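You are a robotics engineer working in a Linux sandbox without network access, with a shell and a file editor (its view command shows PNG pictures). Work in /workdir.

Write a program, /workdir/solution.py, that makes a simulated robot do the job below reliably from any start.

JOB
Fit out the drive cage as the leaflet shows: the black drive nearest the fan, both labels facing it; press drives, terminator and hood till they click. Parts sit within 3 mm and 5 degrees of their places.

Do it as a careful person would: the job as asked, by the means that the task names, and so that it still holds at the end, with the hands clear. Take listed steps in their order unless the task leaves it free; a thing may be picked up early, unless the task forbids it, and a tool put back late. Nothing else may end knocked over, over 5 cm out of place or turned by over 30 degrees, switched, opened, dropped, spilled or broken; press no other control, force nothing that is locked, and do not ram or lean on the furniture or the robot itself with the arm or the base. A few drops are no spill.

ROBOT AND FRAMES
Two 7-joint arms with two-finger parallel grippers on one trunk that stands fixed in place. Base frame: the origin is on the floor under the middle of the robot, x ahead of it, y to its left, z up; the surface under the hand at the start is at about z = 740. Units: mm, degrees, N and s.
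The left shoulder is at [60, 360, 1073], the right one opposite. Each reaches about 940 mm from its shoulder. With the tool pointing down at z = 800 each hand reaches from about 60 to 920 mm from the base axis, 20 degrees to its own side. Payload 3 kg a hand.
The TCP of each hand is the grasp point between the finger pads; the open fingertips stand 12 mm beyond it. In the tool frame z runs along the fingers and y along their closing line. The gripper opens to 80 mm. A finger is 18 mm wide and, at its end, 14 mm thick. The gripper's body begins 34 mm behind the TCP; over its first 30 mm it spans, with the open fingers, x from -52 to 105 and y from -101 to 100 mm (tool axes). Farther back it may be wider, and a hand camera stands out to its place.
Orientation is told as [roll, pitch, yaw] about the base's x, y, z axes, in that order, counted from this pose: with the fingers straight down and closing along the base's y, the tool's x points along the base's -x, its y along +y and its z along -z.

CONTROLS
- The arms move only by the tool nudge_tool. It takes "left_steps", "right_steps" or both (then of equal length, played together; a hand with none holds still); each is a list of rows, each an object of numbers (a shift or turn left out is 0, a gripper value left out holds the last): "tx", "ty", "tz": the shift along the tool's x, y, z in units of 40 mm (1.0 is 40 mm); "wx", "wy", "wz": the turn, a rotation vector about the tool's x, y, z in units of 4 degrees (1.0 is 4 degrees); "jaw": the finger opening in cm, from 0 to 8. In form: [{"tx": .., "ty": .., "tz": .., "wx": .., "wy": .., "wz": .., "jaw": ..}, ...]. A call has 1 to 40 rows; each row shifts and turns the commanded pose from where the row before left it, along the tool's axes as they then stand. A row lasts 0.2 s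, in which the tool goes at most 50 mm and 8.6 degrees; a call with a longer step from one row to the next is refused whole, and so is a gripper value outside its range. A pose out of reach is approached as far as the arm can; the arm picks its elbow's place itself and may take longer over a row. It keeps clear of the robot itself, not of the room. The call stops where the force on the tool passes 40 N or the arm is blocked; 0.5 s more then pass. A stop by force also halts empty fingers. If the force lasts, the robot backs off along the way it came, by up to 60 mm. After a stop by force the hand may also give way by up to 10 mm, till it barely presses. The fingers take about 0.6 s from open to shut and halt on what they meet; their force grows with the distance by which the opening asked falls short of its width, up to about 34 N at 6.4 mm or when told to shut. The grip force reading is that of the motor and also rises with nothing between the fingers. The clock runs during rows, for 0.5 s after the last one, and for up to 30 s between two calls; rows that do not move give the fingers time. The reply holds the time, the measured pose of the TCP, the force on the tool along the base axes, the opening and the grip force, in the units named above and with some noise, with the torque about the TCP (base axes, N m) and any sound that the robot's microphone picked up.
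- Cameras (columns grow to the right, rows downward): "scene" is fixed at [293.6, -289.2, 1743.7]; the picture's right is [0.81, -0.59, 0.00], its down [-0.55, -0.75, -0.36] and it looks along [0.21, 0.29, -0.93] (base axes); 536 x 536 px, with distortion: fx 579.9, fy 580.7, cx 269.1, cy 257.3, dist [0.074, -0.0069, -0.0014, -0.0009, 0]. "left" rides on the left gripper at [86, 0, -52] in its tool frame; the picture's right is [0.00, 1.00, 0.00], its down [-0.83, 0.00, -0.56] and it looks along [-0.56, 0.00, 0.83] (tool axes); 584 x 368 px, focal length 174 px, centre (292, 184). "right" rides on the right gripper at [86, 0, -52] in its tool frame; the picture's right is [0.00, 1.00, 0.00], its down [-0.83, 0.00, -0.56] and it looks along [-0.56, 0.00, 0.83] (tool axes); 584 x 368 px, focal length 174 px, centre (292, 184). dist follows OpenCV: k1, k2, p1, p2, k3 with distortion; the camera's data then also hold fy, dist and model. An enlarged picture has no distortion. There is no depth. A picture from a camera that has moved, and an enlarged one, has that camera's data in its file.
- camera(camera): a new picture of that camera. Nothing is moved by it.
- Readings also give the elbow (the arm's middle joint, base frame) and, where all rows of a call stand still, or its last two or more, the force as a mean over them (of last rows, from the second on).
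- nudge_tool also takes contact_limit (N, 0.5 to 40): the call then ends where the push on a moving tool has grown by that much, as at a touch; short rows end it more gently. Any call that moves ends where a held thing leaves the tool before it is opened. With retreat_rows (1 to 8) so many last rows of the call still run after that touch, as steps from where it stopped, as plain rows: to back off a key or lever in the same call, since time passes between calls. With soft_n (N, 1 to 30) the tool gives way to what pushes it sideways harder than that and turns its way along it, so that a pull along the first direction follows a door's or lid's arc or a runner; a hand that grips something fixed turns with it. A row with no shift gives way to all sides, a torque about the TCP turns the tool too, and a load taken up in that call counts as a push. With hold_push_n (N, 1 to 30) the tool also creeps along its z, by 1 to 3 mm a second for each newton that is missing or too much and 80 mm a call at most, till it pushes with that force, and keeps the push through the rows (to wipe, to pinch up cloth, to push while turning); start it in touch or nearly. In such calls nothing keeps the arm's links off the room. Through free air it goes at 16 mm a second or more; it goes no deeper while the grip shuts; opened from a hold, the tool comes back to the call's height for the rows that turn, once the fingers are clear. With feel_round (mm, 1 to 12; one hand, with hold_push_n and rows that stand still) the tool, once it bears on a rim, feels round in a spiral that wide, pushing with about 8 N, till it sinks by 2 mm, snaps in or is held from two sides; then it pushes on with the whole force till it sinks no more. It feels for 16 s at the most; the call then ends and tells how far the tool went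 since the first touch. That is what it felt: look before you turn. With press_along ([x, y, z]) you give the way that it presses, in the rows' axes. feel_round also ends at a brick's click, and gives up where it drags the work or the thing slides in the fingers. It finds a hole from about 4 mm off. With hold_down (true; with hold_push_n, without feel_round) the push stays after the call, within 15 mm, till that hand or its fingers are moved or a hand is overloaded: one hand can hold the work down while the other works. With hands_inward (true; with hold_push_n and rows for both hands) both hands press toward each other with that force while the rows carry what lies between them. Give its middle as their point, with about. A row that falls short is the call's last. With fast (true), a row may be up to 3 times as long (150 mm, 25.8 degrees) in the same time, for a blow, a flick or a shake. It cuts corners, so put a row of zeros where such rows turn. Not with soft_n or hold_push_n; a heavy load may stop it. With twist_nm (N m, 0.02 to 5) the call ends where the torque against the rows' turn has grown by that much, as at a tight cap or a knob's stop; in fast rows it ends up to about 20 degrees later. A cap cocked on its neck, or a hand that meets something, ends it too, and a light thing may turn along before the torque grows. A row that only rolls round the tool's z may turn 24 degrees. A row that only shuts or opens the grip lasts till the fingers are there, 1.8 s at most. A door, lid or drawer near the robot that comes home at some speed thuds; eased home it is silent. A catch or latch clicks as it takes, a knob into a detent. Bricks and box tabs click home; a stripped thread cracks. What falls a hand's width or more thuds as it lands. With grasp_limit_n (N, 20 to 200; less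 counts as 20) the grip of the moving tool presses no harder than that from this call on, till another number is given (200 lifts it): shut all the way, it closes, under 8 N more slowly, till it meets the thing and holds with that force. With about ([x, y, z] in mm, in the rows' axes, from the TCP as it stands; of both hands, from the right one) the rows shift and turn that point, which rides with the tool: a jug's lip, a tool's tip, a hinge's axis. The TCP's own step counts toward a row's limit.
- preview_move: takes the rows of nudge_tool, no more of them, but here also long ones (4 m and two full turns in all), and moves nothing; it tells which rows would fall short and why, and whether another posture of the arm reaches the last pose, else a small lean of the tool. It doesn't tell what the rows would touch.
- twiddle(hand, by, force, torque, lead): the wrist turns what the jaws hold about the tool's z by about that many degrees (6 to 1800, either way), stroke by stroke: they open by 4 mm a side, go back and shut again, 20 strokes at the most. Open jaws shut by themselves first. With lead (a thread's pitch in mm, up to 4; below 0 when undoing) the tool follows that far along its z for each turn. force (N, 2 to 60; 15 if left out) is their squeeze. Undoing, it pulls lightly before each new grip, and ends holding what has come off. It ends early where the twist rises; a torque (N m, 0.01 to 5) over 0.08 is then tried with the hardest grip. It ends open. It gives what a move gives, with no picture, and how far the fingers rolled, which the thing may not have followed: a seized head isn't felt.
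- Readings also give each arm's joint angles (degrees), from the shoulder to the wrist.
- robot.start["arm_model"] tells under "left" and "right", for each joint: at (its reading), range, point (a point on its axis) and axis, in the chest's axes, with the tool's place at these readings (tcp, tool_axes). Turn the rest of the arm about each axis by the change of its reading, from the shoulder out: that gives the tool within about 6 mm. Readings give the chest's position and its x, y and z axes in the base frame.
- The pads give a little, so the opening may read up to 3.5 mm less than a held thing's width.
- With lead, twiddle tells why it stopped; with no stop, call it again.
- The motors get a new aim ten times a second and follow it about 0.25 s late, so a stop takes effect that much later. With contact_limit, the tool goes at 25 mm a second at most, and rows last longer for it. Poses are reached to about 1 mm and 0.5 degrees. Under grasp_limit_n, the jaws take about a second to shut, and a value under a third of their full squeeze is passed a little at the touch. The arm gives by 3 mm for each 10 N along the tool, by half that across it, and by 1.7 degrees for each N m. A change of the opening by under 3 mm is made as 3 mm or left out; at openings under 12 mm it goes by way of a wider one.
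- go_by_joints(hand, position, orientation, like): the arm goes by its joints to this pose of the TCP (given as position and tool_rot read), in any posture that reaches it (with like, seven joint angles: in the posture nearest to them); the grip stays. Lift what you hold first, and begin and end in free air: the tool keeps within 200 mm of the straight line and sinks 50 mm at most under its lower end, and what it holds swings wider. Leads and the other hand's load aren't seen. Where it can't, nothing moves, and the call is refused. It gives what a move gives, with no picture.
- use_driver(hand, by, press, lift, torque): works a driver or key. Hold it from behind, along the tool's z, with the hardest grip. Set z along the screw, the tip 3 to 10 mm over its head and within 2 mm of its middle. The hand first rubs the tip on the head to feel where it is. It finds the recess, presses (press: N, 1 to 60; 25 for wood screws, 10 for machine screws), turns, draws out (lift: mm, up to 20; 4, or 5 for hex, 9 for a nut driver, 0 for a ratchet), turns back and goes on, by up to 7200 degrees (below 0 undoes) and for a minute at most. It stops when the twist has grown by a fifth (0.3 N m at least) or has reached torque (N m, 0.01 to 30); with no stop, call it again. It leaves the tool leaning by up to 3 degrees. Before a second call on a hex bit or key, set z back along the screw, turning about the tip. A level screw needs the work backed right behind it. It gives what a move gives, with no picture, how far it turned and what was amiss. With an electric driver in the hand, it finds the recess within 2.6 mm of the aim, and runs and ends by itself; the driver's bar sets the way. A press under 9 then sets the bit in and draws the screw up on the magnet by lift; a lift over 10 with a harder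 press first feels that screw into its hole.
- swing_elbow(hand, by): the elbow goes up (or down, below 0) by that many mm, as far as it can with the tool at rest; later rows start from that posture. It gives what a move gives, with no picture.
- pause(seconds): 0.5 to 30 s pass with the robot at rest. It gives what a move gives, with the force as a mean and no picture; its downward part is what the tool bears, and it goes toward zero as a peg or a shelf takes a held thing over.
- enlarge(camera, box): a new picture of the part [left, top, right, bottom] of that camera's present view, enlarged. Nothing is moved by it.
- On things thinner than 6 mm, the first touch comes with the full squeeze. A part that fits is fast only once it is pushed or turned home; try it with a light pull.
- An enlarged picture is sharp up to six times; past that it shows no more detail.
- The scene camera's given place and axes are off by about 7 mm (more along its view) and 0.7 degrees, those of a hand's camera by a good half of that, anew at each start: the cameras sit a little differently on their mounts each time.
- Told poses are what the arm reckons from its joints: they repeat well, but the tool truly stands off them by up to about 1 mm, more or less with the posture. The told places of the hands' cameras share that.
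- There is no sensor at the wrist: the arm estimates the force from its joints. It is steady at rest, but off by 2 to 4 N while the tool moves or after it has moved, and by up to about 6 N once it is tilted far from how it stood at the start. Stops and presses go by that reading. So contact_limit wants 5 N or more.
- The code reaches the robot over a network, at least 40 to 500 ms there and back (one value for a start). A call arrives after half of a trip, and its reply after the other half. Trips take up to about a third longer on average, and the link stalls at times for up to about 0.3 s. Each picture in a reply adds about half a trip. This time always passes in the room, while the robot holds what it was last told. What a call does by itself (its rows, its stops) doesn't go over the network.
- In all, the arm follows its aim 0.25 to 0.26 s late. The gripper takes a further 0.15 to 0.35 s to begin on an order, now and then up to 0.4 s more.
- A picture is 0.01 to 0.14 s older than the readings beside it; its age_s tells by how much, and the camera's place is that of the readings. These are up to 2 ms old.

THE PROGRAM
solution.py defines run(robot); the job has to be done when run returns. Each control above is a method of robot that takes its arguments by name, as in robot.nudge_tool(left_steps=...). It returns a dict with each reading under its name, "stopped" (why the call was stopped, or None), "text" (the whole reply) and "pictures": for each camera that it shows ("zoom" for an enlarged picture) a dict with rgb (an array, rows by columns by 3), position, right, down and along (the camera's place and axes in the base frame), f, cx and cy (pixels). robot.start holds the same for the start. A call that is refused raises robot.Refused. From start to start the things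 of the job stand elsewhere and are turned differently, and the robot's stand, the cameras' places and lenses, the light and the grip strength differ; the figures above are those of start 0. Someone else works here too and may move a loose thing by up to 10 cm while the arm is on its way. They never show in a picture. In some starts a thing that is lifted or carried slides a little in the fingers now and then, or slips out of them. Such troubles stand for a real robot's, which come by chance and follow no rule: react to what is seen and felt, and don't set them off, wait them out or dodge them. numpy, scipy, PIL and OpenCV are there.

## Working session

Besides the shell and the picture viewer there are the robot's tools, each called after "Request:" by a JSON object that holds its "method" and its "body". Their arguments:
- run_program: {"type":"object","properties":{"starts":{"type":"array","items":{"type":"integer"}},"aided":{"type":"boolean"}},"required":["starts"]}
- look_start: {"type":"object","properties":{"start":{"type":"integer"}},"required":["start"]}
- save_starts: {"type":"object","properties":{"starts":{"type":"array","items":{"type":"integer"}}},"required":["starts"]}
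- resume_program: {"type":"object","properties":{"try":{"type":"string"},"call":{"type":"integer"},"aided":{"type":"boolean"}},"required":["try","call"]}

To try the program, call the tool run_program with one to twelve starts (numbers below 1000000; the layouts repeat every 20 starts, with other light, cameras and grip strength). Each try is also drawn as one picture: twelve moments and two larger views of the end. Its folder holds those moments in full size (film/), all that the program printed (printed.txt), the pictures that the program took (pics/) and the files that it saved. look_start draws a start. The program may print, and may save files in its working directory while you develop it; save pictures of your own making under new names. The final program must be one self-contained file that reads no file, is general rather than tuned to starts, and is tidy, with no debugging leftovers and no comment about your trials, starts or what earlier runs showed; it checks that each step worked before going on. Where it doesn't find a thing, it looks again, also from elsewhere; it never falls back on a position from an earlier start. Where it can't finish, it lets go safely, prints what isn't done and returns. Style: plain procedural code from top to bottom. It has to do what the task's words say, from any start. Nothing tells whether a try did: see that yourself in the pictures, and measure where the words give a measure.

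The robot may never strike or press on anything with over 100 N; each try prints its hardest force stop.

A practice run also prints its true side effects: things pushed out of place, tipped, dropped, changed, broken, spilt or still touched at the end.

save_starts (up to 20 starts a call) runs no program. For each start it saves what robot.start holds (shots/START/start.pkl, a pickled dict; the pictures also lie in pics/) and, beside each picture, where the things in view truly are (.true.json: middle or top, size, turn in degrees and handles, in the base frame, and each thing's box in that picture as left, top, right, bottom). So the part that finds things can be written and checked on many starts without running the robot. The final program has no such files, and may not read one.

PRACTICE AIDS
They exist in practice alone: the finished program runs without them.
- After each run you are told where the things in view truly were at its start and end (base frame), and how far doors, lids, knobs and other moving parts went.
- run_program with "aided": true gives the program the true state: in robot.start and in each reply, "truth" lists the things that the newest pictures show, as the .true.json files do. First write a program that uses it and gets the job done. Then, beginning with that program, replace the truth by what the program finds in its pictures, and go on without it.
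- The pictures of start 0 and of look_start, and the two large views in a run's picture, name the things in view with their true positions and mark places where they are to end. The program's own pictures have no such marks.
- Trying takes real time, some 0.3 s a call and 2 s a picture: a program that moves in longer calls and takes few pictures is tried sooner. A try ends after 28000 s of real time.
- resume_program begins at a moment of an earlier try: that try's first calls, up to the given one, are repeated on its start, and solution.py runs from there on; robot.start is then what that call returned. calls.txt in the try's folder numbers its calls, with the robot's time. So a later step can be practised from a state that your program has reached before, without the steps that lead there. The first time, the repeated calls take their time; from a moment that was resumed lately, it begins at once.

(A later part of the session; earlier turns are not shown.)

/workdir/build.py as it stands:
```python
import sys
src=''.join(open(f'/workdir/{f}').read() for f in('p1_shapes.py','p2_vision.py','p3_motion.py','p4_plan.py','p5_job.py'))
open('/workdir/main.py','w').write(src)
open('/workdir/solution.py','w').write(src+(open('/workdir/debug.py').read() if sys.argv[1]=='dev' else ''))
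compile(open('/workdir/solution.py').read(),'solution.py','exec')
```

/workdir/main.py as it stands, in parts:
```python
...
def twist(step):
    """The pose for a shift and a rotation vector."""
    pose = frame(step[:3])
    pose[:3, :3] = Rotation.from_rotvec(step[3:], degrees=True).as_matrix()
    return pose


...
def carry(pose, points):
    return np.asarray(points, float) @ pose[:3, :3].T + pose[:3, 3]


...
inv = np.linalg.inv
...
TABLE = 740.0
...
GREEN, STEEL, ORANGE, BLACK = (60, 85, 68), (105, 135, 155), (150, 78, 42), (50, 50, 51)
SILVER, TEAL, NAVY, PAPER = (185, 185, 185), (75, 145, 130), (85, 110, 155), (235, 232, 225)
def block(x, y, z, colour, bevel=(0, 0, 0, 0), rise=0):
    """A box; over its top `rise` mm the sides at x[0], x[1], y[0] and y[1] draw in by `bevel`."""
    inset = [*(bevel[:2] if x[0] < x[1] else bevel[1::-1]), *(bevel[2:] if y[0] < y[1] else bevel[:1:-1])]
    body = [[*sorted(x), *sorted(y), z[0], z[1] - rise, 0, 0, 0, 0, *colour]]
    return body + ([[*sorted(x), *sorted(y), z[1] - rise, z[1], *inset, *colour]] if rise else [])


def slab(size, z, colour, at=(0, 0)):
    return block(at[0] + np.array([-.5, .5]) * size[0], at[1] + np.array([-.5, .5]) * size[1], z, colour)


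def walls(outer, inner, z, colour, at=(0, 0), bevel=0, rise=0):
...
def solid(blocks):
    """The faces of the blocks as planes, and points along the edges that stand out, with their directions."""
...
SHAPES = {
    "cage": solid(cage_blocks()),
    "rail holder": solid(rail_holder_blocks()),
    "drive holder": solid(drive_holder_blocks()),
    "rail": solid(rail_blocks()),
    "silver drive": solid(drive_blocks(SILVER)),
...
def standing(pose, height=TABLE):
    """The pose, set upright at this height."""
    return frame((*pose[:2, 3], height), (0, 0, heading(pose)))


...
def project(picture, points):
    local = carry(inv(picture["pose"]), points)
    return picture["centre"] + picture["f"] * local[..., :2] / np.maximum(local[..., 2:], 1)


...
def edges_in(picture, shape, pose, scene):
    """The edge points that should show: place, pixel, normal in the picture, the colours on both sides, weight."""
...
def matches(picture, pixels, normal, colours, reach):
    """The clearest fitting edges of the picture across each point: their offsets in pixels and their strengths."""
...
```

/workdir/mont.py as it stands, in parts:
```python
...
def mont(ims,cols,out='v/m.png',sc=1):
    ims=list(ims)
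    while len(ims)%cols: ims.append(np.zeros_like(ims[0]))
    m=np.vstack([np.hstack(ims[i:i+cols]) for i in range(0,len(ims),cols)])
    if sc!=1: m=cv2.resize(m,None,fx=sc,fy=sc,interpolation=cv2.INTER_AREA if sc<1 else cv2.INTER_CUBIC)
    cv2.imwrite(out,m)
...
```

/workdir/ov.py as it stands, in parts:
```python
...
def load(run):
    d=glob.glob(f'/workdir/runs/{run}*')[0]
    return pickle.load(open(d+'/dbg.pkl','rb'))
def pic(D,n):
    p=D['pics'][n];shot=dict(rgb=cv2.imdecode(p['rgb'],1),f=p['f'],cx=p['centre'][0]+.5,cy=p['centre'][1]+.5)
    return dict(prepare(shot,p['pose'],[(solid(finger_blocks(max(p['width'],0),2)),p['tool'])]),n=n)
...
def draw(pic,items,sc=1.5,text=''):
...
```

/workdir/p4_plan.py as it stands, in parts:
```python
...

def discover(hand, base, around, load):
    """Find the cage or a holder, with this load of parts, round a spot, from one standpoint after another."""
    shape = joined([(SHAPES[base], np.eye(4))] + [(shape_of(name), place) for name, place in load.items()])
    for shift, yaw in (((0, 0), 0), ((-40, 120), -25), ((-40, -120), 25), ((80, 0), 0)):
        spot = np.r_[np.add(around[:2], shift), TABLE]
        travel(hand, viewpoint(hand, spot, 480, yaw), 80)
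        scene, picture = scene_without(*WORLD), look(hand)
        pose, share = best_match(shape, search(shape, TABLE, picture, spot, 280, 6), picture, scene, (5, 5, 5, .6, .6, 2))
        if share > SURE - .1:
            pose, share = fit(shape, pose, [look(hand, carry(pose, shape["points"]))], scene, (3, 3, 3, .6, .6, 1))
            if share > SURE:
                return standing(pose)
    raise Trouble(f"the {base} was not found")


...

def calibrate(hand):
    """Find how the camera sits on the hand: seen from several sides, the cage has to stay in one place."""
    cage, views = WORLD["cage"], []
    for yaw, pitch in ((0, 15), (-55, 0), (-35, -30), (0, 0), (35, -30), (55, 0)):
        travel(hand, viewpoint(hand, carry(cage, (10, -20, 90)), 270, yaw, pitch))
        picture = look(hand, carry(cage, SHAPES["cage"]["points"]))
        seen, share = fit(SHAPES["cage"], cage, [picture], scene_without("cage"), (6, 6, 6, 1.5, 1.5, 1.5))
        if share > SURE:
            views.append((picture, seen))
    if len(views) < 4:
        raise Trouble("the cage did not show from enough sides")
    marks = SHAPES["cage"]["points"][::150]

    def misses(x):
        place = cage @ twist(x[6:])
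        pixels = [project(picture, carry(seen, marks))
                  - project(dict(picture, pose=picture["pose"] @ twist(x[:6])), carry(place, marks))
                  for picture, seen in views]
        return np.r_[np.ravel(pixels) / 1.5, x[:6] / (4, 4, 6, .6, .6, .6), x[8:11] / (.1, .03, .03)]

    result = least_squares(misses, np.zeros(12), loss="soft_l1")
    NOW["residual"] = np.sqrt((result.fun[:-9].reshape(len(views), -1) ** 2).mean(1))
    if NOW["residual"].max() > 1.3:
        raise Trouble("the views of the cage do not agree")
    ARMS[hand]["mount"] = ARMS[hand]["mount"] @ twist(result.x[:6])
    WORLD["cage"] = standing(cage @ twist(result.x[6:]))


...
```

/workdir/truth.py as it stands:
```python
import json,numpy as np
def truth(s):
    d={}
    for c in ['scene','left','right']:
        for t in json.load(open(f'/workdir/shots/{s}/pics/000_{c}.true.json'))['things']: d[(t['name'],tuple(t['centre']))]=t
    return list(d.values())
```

```bash
cd /workdir && cat > mv.py <<'E'
"""mv.py run: changes of the true places over the pictures of aided runs"""
import sys,glob,pickle,numpy as np
for d in sorted(glob.glob(f'/workdir/runs/{sys.argv[1]}*')):
    try: D=pickle.load(open(d+'/dbg.pkl','rb'))
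    except Exception: continue
    last={};out=[]
    for n,p in D['pics'].items():
        for t in p.get('truth') or []:
            if t['name'] in('guide rail',): continue
            c=np.r_[t['centre'],t['yaw']]
            if t['name'] in last and 'holder' in t['name'] or t['name'] in last and t['name']=='drive cage':
                if np.linalg.norm((c-last[t['name']])[:2])>2.5: out.append(f"pic{n} {t['name']} {last[t['name']]}->{c}")
            elif t['name'] in last and abs(c[2]-last[t['name']][2])<12 and np.linalg.norm((c-last[t['name']])[:2])>8 and c[2]<845:
                out.append(f"pic{n} {t['name']} {last[t['name']]}->{c}")
            last[t['name']]=c
    print(d.split('/')[-1],len(D['pics']),*out,sep='\n   ' if out else ' ')
E
python3 mv.py 0; grep -n "drive holder" runs/015_start19/log.txt | grep fit | head -20; cat mont.py
```

```text
009_start17 82
010_start0 112
010_start17 93
011_start0 0
012_start0 0
013_start0 58
013_start12 59
013_start5 60
013_start7 48
014_start0 0
015_start0 89
015_start12 96
015_start15 95
015_start19 123
015_start5 80
015_start7 79
129:[148   332]   fit#76 base_stands drive holder pic47 f=306 share=0.59 d= [-0.14 -0.46  0.37  0.24 -0.07 -0.08]
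151:[178   402]   fit#88 base_stands drive holder pic52 f=308 share=0.53 d= [-0.47 -0.6  -0.14  0.25 -0.12  0.1 ]
236:[292   684]   fit#141 base_stands drive holder pic77 f=440 share=0.50 d= [ 1.33 -2.18  0.31  0.26 -0.05  0.78]
328:[393   910]   fit#181 base_stands drive holder pic91 f=323 share=0.53 d= [ 1.12 -0.32  0.05  0.09 -0.11  0.26]
331:[397   924]   fit#184 base_stands drive holder pic92 f=440 share=0.68 d= [-3.45  1.67  0.3   0.27 -0.05 -1.14]
334:[399   926]   fit#187 base_stands drive holder pic93 f=440 share=0.67 d= [-0.03 -0.13  0.33  0.23 -0.07  0.04]
340:[404   933]   fit#190 base_stands drive holder pic94 f=442 share=0.65 d= [-0.19 -0.04  0.33  0.17 -0.01 -0.14]
346:[410   942]   fit#193 base_stands drive holder pic95 f=439 share=0.65 d= [ 0.31  0.06  0.33  0.25 -0.05 -0.09]
352:[415   949]   fit#196 base_stands drive holder pic96 f=447 share=0.67 d= [ 0.02  0.03  0.31  0.16 -0.04 -0.03]
358:[422   959]   fit#199 base_stands drive holder pic97 f=438 share=0.66 d= [-0.33 -0.16  0.3   0.19 -0.02  0.07]
364:[428   967]   fit#202 base_stands drive holder pic98 f=443 share=0.68 d= [ 0.01 -0.32  0.41  0.21 -0.04  0.15]
371:[443   999]   fit#203 base_stands drive holder pic99 f=433 share=0.49 d= [ 0.92 -1.31 -0.23  0.3  -0.18  0.5 ]
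386:[457  1028]   fit#209 base_stands drive holder pic108 f=435 share=0.48 d= [-0.11 -0.18 -0.32  0.29 -0.21  0.  ]
399:[469  1054]   fit#213 base_stands drive holder pic115 f=436 share=0.50 d= [-0.11 -0.05 -0.27  0.29 -0.18  0.03]
import pickle,cv2,numpy as np,sys
def mont(ims,cols,out='v/m.png',sc=1):
    ims=list(ims)
    while len(ims)%cols: ims.append(np.zeros_like(ims[0]))
    m=np.vstack([np.hstack(ims[i:i+cols]) for i in range(0,len(ims),cols)])
    if sc!=1: m=cv2.resize(m,None,fx=sc,fy=sc,interpolation=cv2.INTER_AREA if sc<1 else cv2.INTER_CUBIC)
    cv2.imwrite(out,m)
def gam(im,g=0.7): return (255*(im/255.)**g).astype(np.uint8)
if __name__=='__main__':
    L=pickle.load(open(sys.argv[1],'rb')); idx=eval(sys.argv[2]); cols=int(sys.argv[3]); sc=float(sys.argv[4]) if len(sys.argv)>4 else 1
    ims=[]
    for i in idx:
        im=gam(cv2.rotate(L[i]['rgb'][:,:,::-1].copy(),cv2.ROTATE_180)); cv2.putText(im,f"{i} {L[i].get('tag','')}",(5,18),0,0.55,(0,255,255),1); ims.append(im)
    mont(ims,cols,sc=sc)
```

```bash
cd /workdir && python3 build.py dev && python3 ov.py 015_start19 '[76,141,184,203]' 2 1.6
```

```text
(no output)
```

View /workdir/v/m.png

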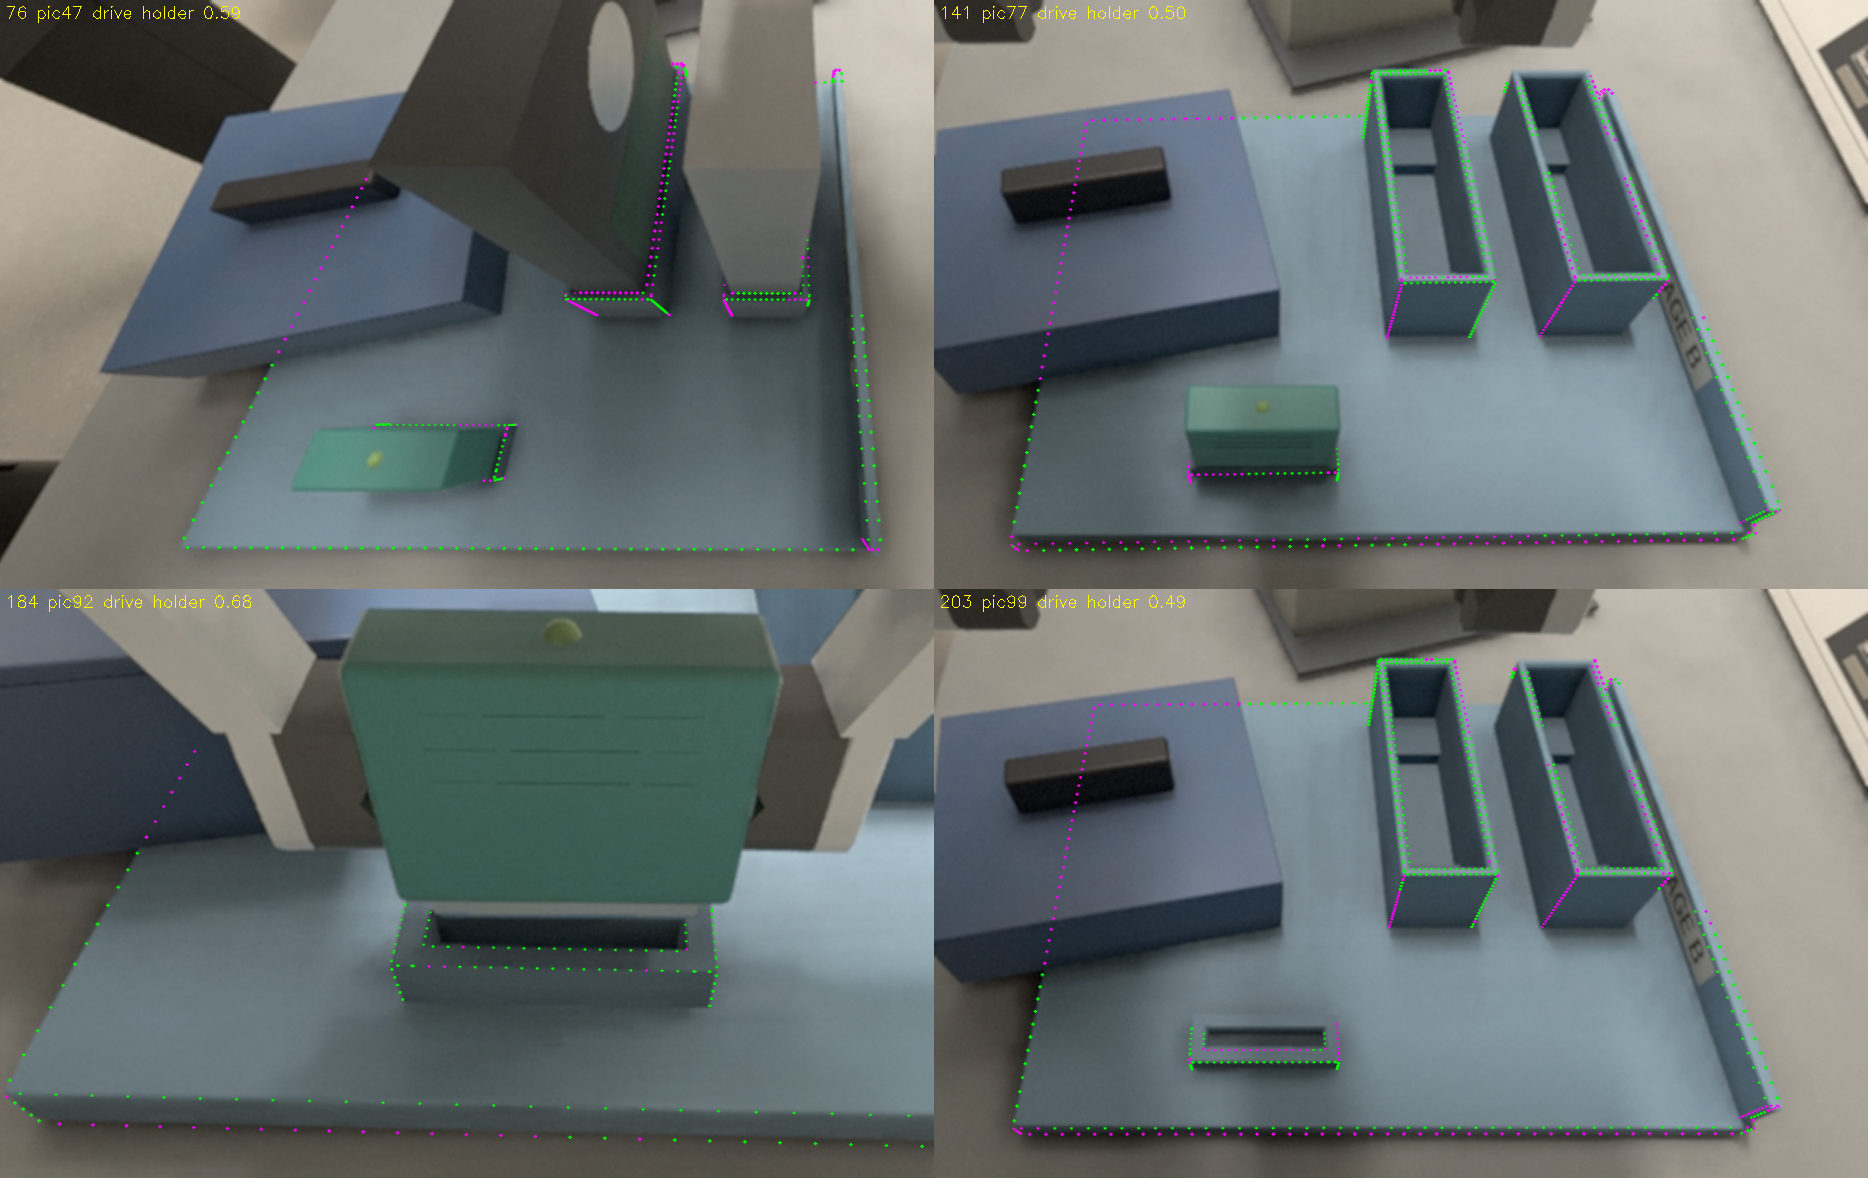

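```bash
cd /workdir && cat > refit.py <<'E'
"""refit(name, blocks(p), p0, runs): dimensions of a shape from logged pictures"""
from ov import *
np.set_printoptions(precision=2,suppress=True,linewidth=200)
def corners(blocks):
    return np.array([[(b[i]+k*(1-2*i)*b[6+i],b[2+j]+k*(1-2*j)*b[8+j],b[4+k]) for k,j,i in itertools.product((0,1),repeat=3)] for b in np.array(blocks,float)])
def anchors(blocks,points):
    C=corners(blocks);E=[(n,a,a|bit) for n in range(len(C)) for a in range(8) for bit in(1,2,4) if not a&bit]
    E=np.array(E);A=C[E[:,0],E[:,1]];B=C[E[:,0],E[:,2]];d=B-A
    t=np.clip(((points[:,None]-A)*d).sum(2)/np.maximum((d*d).sum(1),1e-9),0,1)
    k=np.linalg.norm(A+t[...,None]*d-points[:,None],axis=2).argmin(1)
    return E[k],t[np.arange(len(k)),k]
def at(blocks,E,t):
    C=corners(blocks);return C[E[:,0],E[:,1]]*(1-t[:,None])+C[E[:,0],E[:,2]]*t[:,None]
def gather(name,runs,own=False,minw=25,ok=lambda F:True):
    obs=[]
    for r in runs:
        D=load(r);seen=set()
        for F in D['fits'][::-1]:
            n=F['pics'][0]
            if n in seen or F['who'] in('calibrate','discover') or F['share']<.45 or not ok(F): continue
            items=F['scene']+([(F['name'],F['pose'])] if F['name']!='set' else [])
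            me=[p for k,p in (items[-1:] if own else items) if k==name]
            if not me: continue
            me=me[-1];P=pic(D,n);sc=[(SHAPES[k],p) for k,p in items if p is not me]
            if edges_in(P,SHAPES[name],me,sc)[4].sum()>minw: obs.append([P,me,sc,r]);seen.add(n)
    return obs
def refit(blocks,p,obs,prior,upright=True,rounds=4,sig=1.5):
    keys=list(p);p0=np.array([p[k] for k in keys],float);x=p0.copy()
    if upright:
        for o in obs: o[1]=standing(o[1],o[1][2,3] if upright==2 else TABLE)
    gone=np.zeros((len(obs),6))
    for it in range(rounds):
        B=lambda x:blocks(dict(zip(keys,x)));sh=solid(B(x));H=np.eye(len(x))/sig**2;g=(p0-x)/sig**2;loc=[];shares=[]
        for i,(P,pose,sc,r) in enumerate(obs):
            pts,px,n,col,w=edges_in(P,sh,pose,sc);pl,st=matches(P,px,n,col,9)
            grain=np.maximum(.3*P['f']/np.linalg.norm(pts-P['pose'][:3,3],axis=1),1);pl=pl/grain[:,None]
            width=(2,1.5,1.2,1,1,1)[it];pull=st*np.exp(-.5*(pl/width)**2);shares.append((st*np.exp(-.5*(pl/1.2)**2)).max(1)@w/w.sum())
            tr=pull*(w*120/max(w.sum(),120))[:,None]/(pull.sum(1,keepdims=True)+.2);W=tr.sum(1);R=(tr*pl).sum(1)
            local=carry(inv(pose),pts);E,t=anchors(B(x),local)
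            f=lambda q:((project(P,q)-px)*n).sum(1)/grain
            Jp=np.stack([f(carry(pose,at(B(x+.01*e),E,t)))*100 for e in np.eye(len(x))],1)
            Jq=np.stack([f(carry(pose@twist(.01*e*prior),local))*100 for e in np.eye(6)],1)
            A=(Jq.T*W)@Jq+np.eye(6);Bq=(Jq.T*W)@Jp;bq=Jq.T@R-gone[i]
            H+=(Jp.T*W)@Jp-Bq.T@inv(A)@Bq;g+=Jp.T@R-Bq.T@inv(A)@bq;loc.append((A,Bq,bq))
        dx=inv(H)@g;x+=dx
        for i,(A,Bq,bq) in enumerate(loc):
            dq=inv(A)@(bq-Bq@dx);gone[i]+=dq;obs[i][1]=obs[i][1]@twist(dq*prior)
        print(it,len(obs),'share',np.mean(shares).round(3),np.min(shares).round(2))
    print({k:(round(v,2),round(s,2)) for k,v,s in zip(keys,x.tolist(),np.sqrt(np.diag(inv(H))).tolist())})
    print('mean gone',(gone*prior).mean(0),(gone*prior).std(0))
    return solid(B(x))
E
cat > r1.py <<'E'
from refit import *
def blocks(p):
    b=slab((p['W'],p['L']),(0,p['T']),STEEL)+block((-p['sw'],p['sw']),(p['s0'],p['s1']),(p['T'],p['sh']),STEEL)
    for y in(p['y1'],p['y2']): b+=walls((p['ox'],p['oy']),(p['ix'],p['iy']),(p['T'],p['h']),STEEL,(p['x'],y))
    return b+walls((p['tox'],p['toy']),(p['tix'],p['tiy']),(p['T'],p['th']),STEEL,(p['tx'],p['ty']))
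p=dict(W=200,L=250,T=9.5,sw=97,s0=120,s1=124,sh=26.5,y1=25,y2=85,ox=109,oy=32.4,ix=104.6,iy=28,h=49.8,x=-30,tox=16.4,toy=51,tix=8,tiy=42,th=18.7,tx=72.2,ty=-40)
obs=gather('drive holder',['015_start0','015_start12','015_start15','015_start7','013_start0','013_start12','013_start7','010_start17','015_start19'],minw=15)
sh=refit(blocks,p,obs,np.array([2,2,.4,.1,.1,1]),rounds=6)
mont([draw(o[0],[(sh,o[1],o[2])],1.1) for o in obs[::max(1,len(obs)//9)][:9]],3)
E
time python3 r1.py
```

```text
0 269 share 0.573 0.05
1 269 share 0.685 0.19
2 269 share 0.73 0.31
3 269 share 0.749 0.31
4 269 share 0.757 0.31
5 269 share 0.76 0.33
{'W': (200.04, 0.07), 'L': (250.53, 0.12), 'T': (8.22, 0.05), 'sw': (98.16, 0.06), 's0': (120.75, 0.07), 's1': (124.43, 0.07), 'sh': (26.18, 0.1), 'y1': (24.06, 0.06), 'y2': (84.3, 0.06), 'ox': (109.1, 0.05), 'oy': (33.5, 0.03), 'ix': (104.21, 0.06), 'iy': (28.39, 0.05), 'h': (48.68, 0.06), 'x': (-30.12, 0.02), 'tox': (16.66, 0.06), 'toy': (51.31, 0.05), 'tix': (7.84, 0.07), 'tiy': (42.63, 0.11), 'th': (17.7, 0.06), 'tx': (72.22, 0.04), 'ty': (-40.14, 0.06)}
mean gone [ 0.6  -0.14  0.05 -0.   -0.   -0.09] [0.84 1.01 0.22 0.03 0.02 0.18]
real	0m53.054s
user	0m51.456s
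sys	0m1.834s
```

View /workdir/v/m.png

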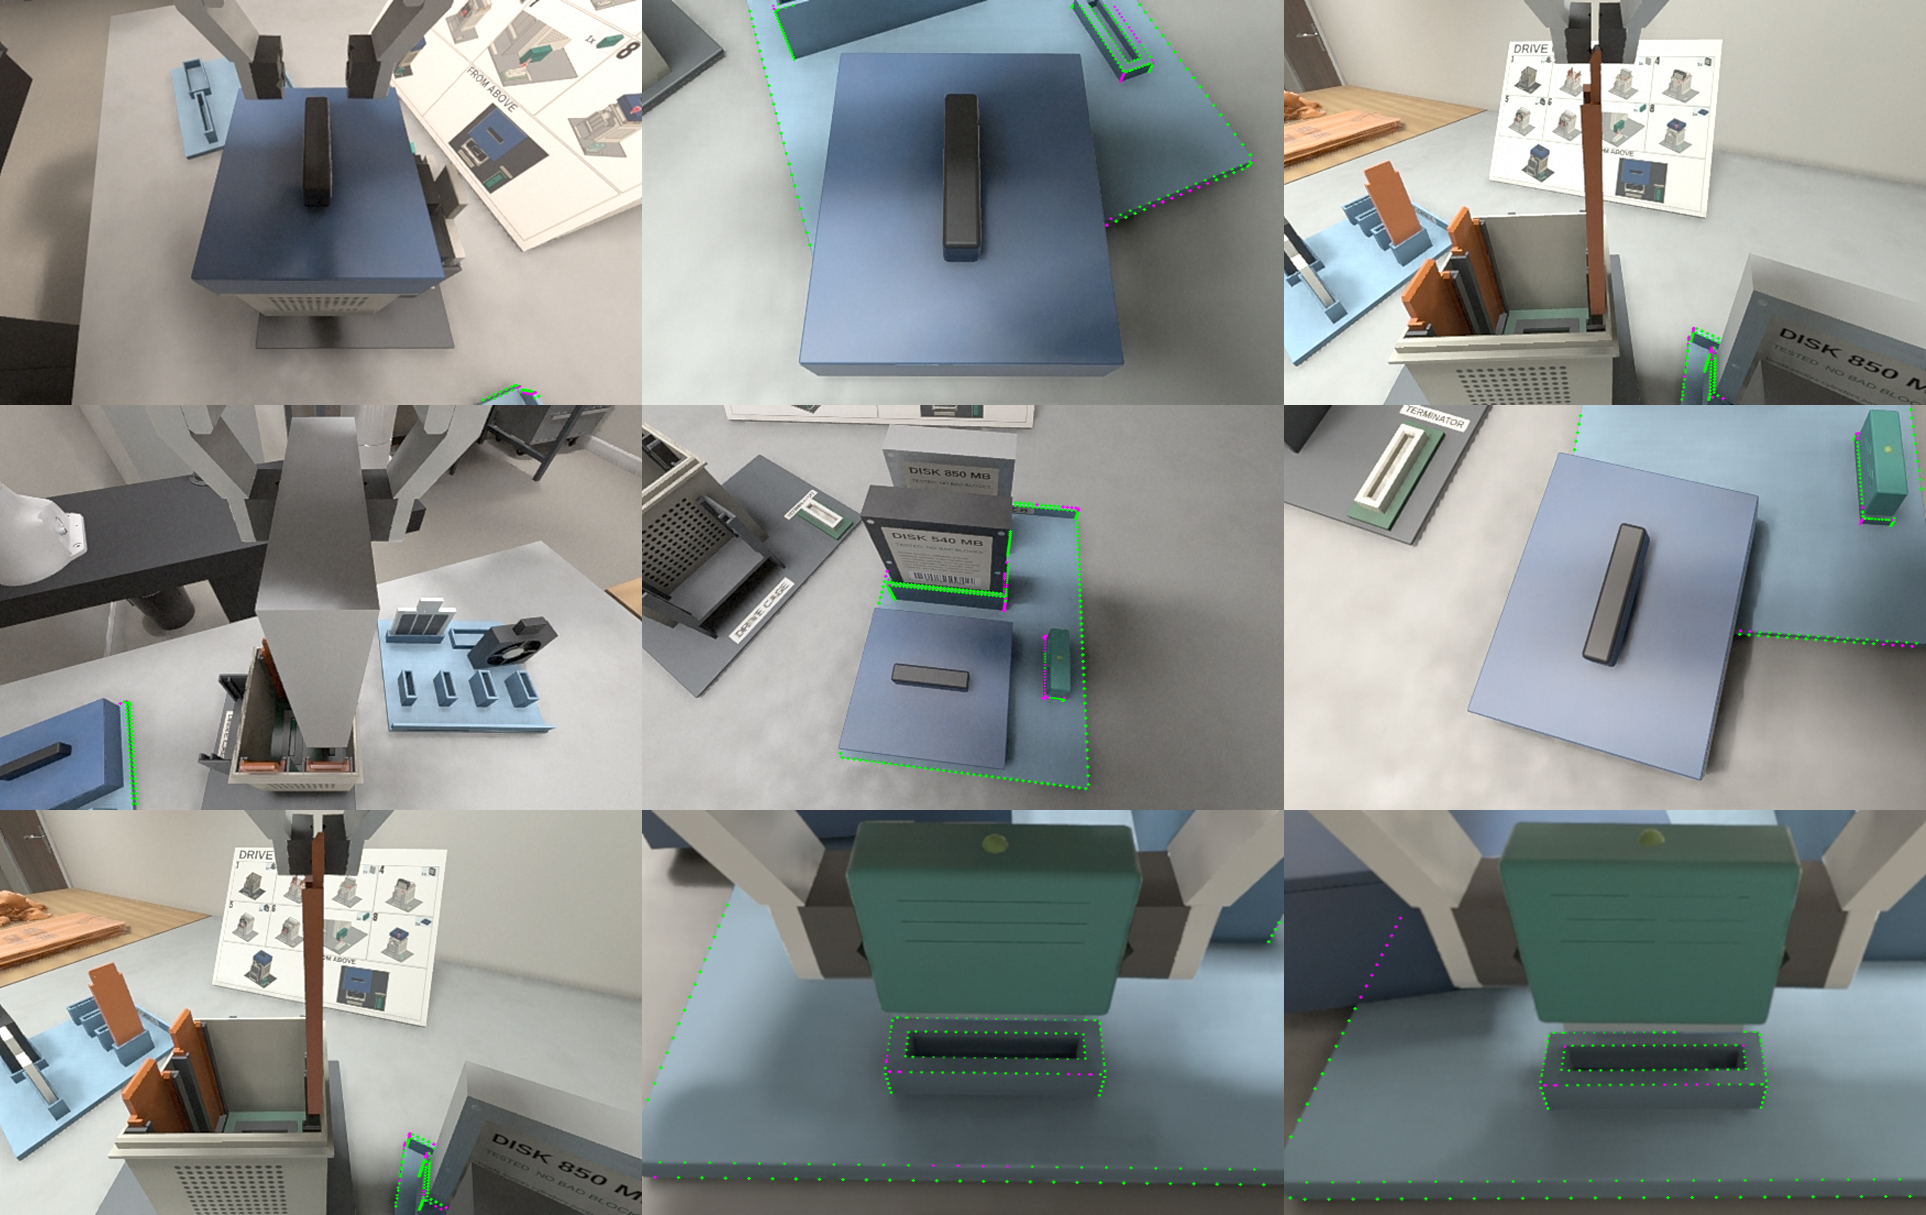

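```bash
cd /workdir && python3 -c "
from truth import truth
s=set()
for t in truth(0):
    if t['name'] not in s: s.add(t['name']);print(t['name'],t['size'],t['foot_top_z'],t['centre'][2])
print([ (t['tilt'],t['foot_top_z']) for s in range(20) for t in truth(s) if t['name']=='cage hood'])
"
cat > r2.py <<'E'
from refit import *
R=['015_start0','015_start12','015_start15','013_start0','013_start12','013_start7','010_start17','015_start19','015_start5']
def blocks(p):
    b=slab((p['W'],p['L']),(0,p['T']),STEEL)+block((-p['sw'],p['sw']),(p['s0'],p['s1']),(p['T'],p['sh']),STEEL)
    for x in(-3,-1,1,3): b+=walls((p['ox'],p['oy']),(p['ix'],p['iy']),(p['T'],p['h']),STEEL,(x*p['x'],p['y']))
    b+=walls((p['fox'],p['foy']),(p['fix'],p['fiy']),(p['T'],p['fh']),STEEL,(-p['fx'],p['fy']))
    return b+walls((p['fox'],p['goy']),(p['fix'],p['giy']),(p['T'],p['gh']),STEEL,(p['fx'],p['fy']))
p=dict(W=210,L=180,T=9.5,sw=102,s0=85,s1=89,sh=26.5,x=26,y=37.7,ox=14.8,oy=39.8,ix=10.4,iy=35.2,h=43.6,fox=87,foy=32,fix=82.6,fiy=27.4,fh=23.6,fx=52,fy=-50.3,goy=13,giy=8.4,gh=31.4)
obs=gather('rail holder',R,minw=25)[::2]
refit(blocks,p,obs,np.array([2,2,.4,.1,.1,1]),rounds=6)
print('terminator')
obs=gather('terminator',R,own=True,minw=6)
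B=lambda p:slab((p['a'],p['b']),(0,p['h']),TEAL)+slab((p['c'],p['d']),(-p['e'],0),SILVER)
sh=refit(B,dict(a=15,b=47.4,h=30.3,c=2,d=40,e=8),obs,np.array([.7,.7,.7,.3,.3,.5]),upright=False,rounds=6)
mont([draw(o[0],[(sh,o[1],o[2])],1.1) for o in obs[::max(1,len(obs)//9)][:9]],3)
print('hood')
obs=gather('hood',R,own=True,minw=15)
B=lambda p:walls((p['a'],p['b']),(118,100.8),(0,32),NAVY)+slab((p['a'],p['b']),(32,p['h']),NAVY)+slab((p['c'],p['d']),(p['h'],p['e']),BLACK)
refit(B,dict(a=124,b=106.8,h=34.5,c=56.7,d=11.7,e=54),obs,np.array([.7,.7,.7,.3,.3,.5]),upright=False,rounds=6)
print('fan')
obs=gather('fan',R,own=True,minw=10)
B=lambda p:slab((p['a'],p['b']),(0,p['h']),BLACK)+slab((p['c'],p['d']),(p['h'],p['e']),BLACK)
refit(B,dict(a=80,b=25,h=80,c=29.4,d=11.7,e=102),obs,np.array([.7,.7,.7,.3,.3,.5]),upright=False,rounds=6)
E
time python3 r2.py
```

```text
drive cage [220.0, 178.0, 145.0] [740.0, 885.0] 812.0
guide rail [8.0, 33.0, 146.0] [750.0, 896.0] 823.0
fan cassette [80.0, 25.0, 102.0] [750.0, 852.0] 801.0
dust filter [80.0, 6.0, 102.0] [750.0, 852.0] 801.0
silver disk drive [102.0, 26.0, 154.0] [751.0, 905.0] 828.0
black disk drive [102.0, 26.0, 154.0] [751.0, 905.0] 828.0
terminator [16.0, 48.0, 39.0] [752.0, 791.0] 771.0
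cage hood [124.0, 107.0, 54.0] [750.0, 804.0] 777.0
rail holder [210.0, 180.0, 44.0] [740.0, 784.0] 762.0
drive holder [200.0, 250.0, 50.0] [740.0, 790.0] 765.0
drive cage leaflet [420.0, 193.0, 265.0] [740.0, 1005.0] 873.0
[(0, [750.0, 804.0]), (6, [740.0, 810.0]), (0, [750.0, 804.0]), (0, [750.0, 804.0]), (0, [750.0, 804.0]), (0, [750.0, 804.0]), (0, [750.0, 804.0]), (6, [740.0, 810.0]), (0, [750.0, 804.0]), (0, [750.0, 804.0]), (6, [740.0, 810.0]), (0, [750.0, 804.0]), (0, [750.0, 804.0]), (7, [740.0, 814.0]), (6, [740.0, 808.0]), (0, [750.0, 804.0]), (0, [750.0, 804.0]), (6, [740.0, 809.0]), (9, [740.0, 812.0]), (0, [750.0, 804.0])]
0 155 share 0.672 0.28
1 155 share 0.744 0.29
2 155 share 0.762 0.5
3 155 share 0.771 0.64
4 155 share 0.772 0.65
5 155 share 0.773 0.65
{'W': (210.28, 0.09), 'L': (180.06, 0.09), 'T': (8.57, 0.09), 'sw': (103.2, 0.07), 's0': (85.39, 0.06), 's1': (89.06, 0.05), 'sh': (26.87, 0.1), 'x': (26.11, 0.01), 'y': (38.08, 0.04), 'ox': (14.93, 0.03), 'oy': (39.88, 0.04), 'ix': (10.07, 0.04), 'iy': (35.23, 0.07), 'h': (43.16, 0.07), 'fox': (87.43, 0.06), 'foy': (32.14, 0.06), 'fix': (82.98, 0.08), 'fiy': (27.75, 0.06), 'fh': (23.1, 0.09), 'fx': (52.22, 0.03), 'fy': (-50.2, 0.04), 'goy': (12.59, 0.05), 'giy': (8.24, 0.06), 'gh': (31.13, 0.09)}
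mean gone [-0.37 -0.15  0.04  0.   -0.    0.03] [0.77 0.67 0.33 0.02 0.02 0.16]
terminator
0 81 share 0.698 0.4
1 81 share 0.732 0.44
2 81 share 0.739 0.45
3 81 share 0.744 0.45
4 81 share 0.749 0.45
5 81 share 0.751 0.46
{'a': (15.06, 0.03), 'b': (47.09, 0.03), 'h': (30.58, 0.03), 'c': (5.7, 0.59), 'd': (39.67, 0.18), 'e': (6.17, 0.27)}
mean gone [ 0.01 -0.03 -0.13 -0.03  0.14  0.  ] [0.35 0.15 0.23 0.08 0.19 0.08]
hood
0 31 share 0.786 0.13
1 31 share 0.791 0.15
2 31 share 0.792 0.13
3 31 share 0.796 0.13
4 31 share 0.799 0.12
5 31 share 0.8 0.13
{'a': (124.18, 0.11), 'b': (106.61, 0.08), 'h': (34.3, 0.11), 'c': (58.17, 0.11), 'd': (11.81, 0.03), 'e': (53.62, 0.12)}
mean gone [ 0.06  0.    0.1  -0.    0.02 -0.02] [0.22 0.05 0.14 0.05 0.1  0.04]
fan
0 48 share 0.804 0.6
1 48 share 0.837 0.49
2 48 share 0.841 0.49
3 48 share 0.844 0.5
4 48 share 0.845 0.5
5 48 share 0.846 0.5
{'a': (80.5, 0.05), 'b': (25.24, 0.03), 'h': (79.09, 0.08), 'c': (29.78, 0.04), 'd': (10.88, 0.04), 'e': (101.26, 0.08)}
mean gone [-0.01  0.1   0.2  -0.03 -0.01 -0.  ] [0.06 0.32 0.34 0.33 0.04 0.03]
real	1m4.924s
user	1m2.062s
sys	0m2.821s
```

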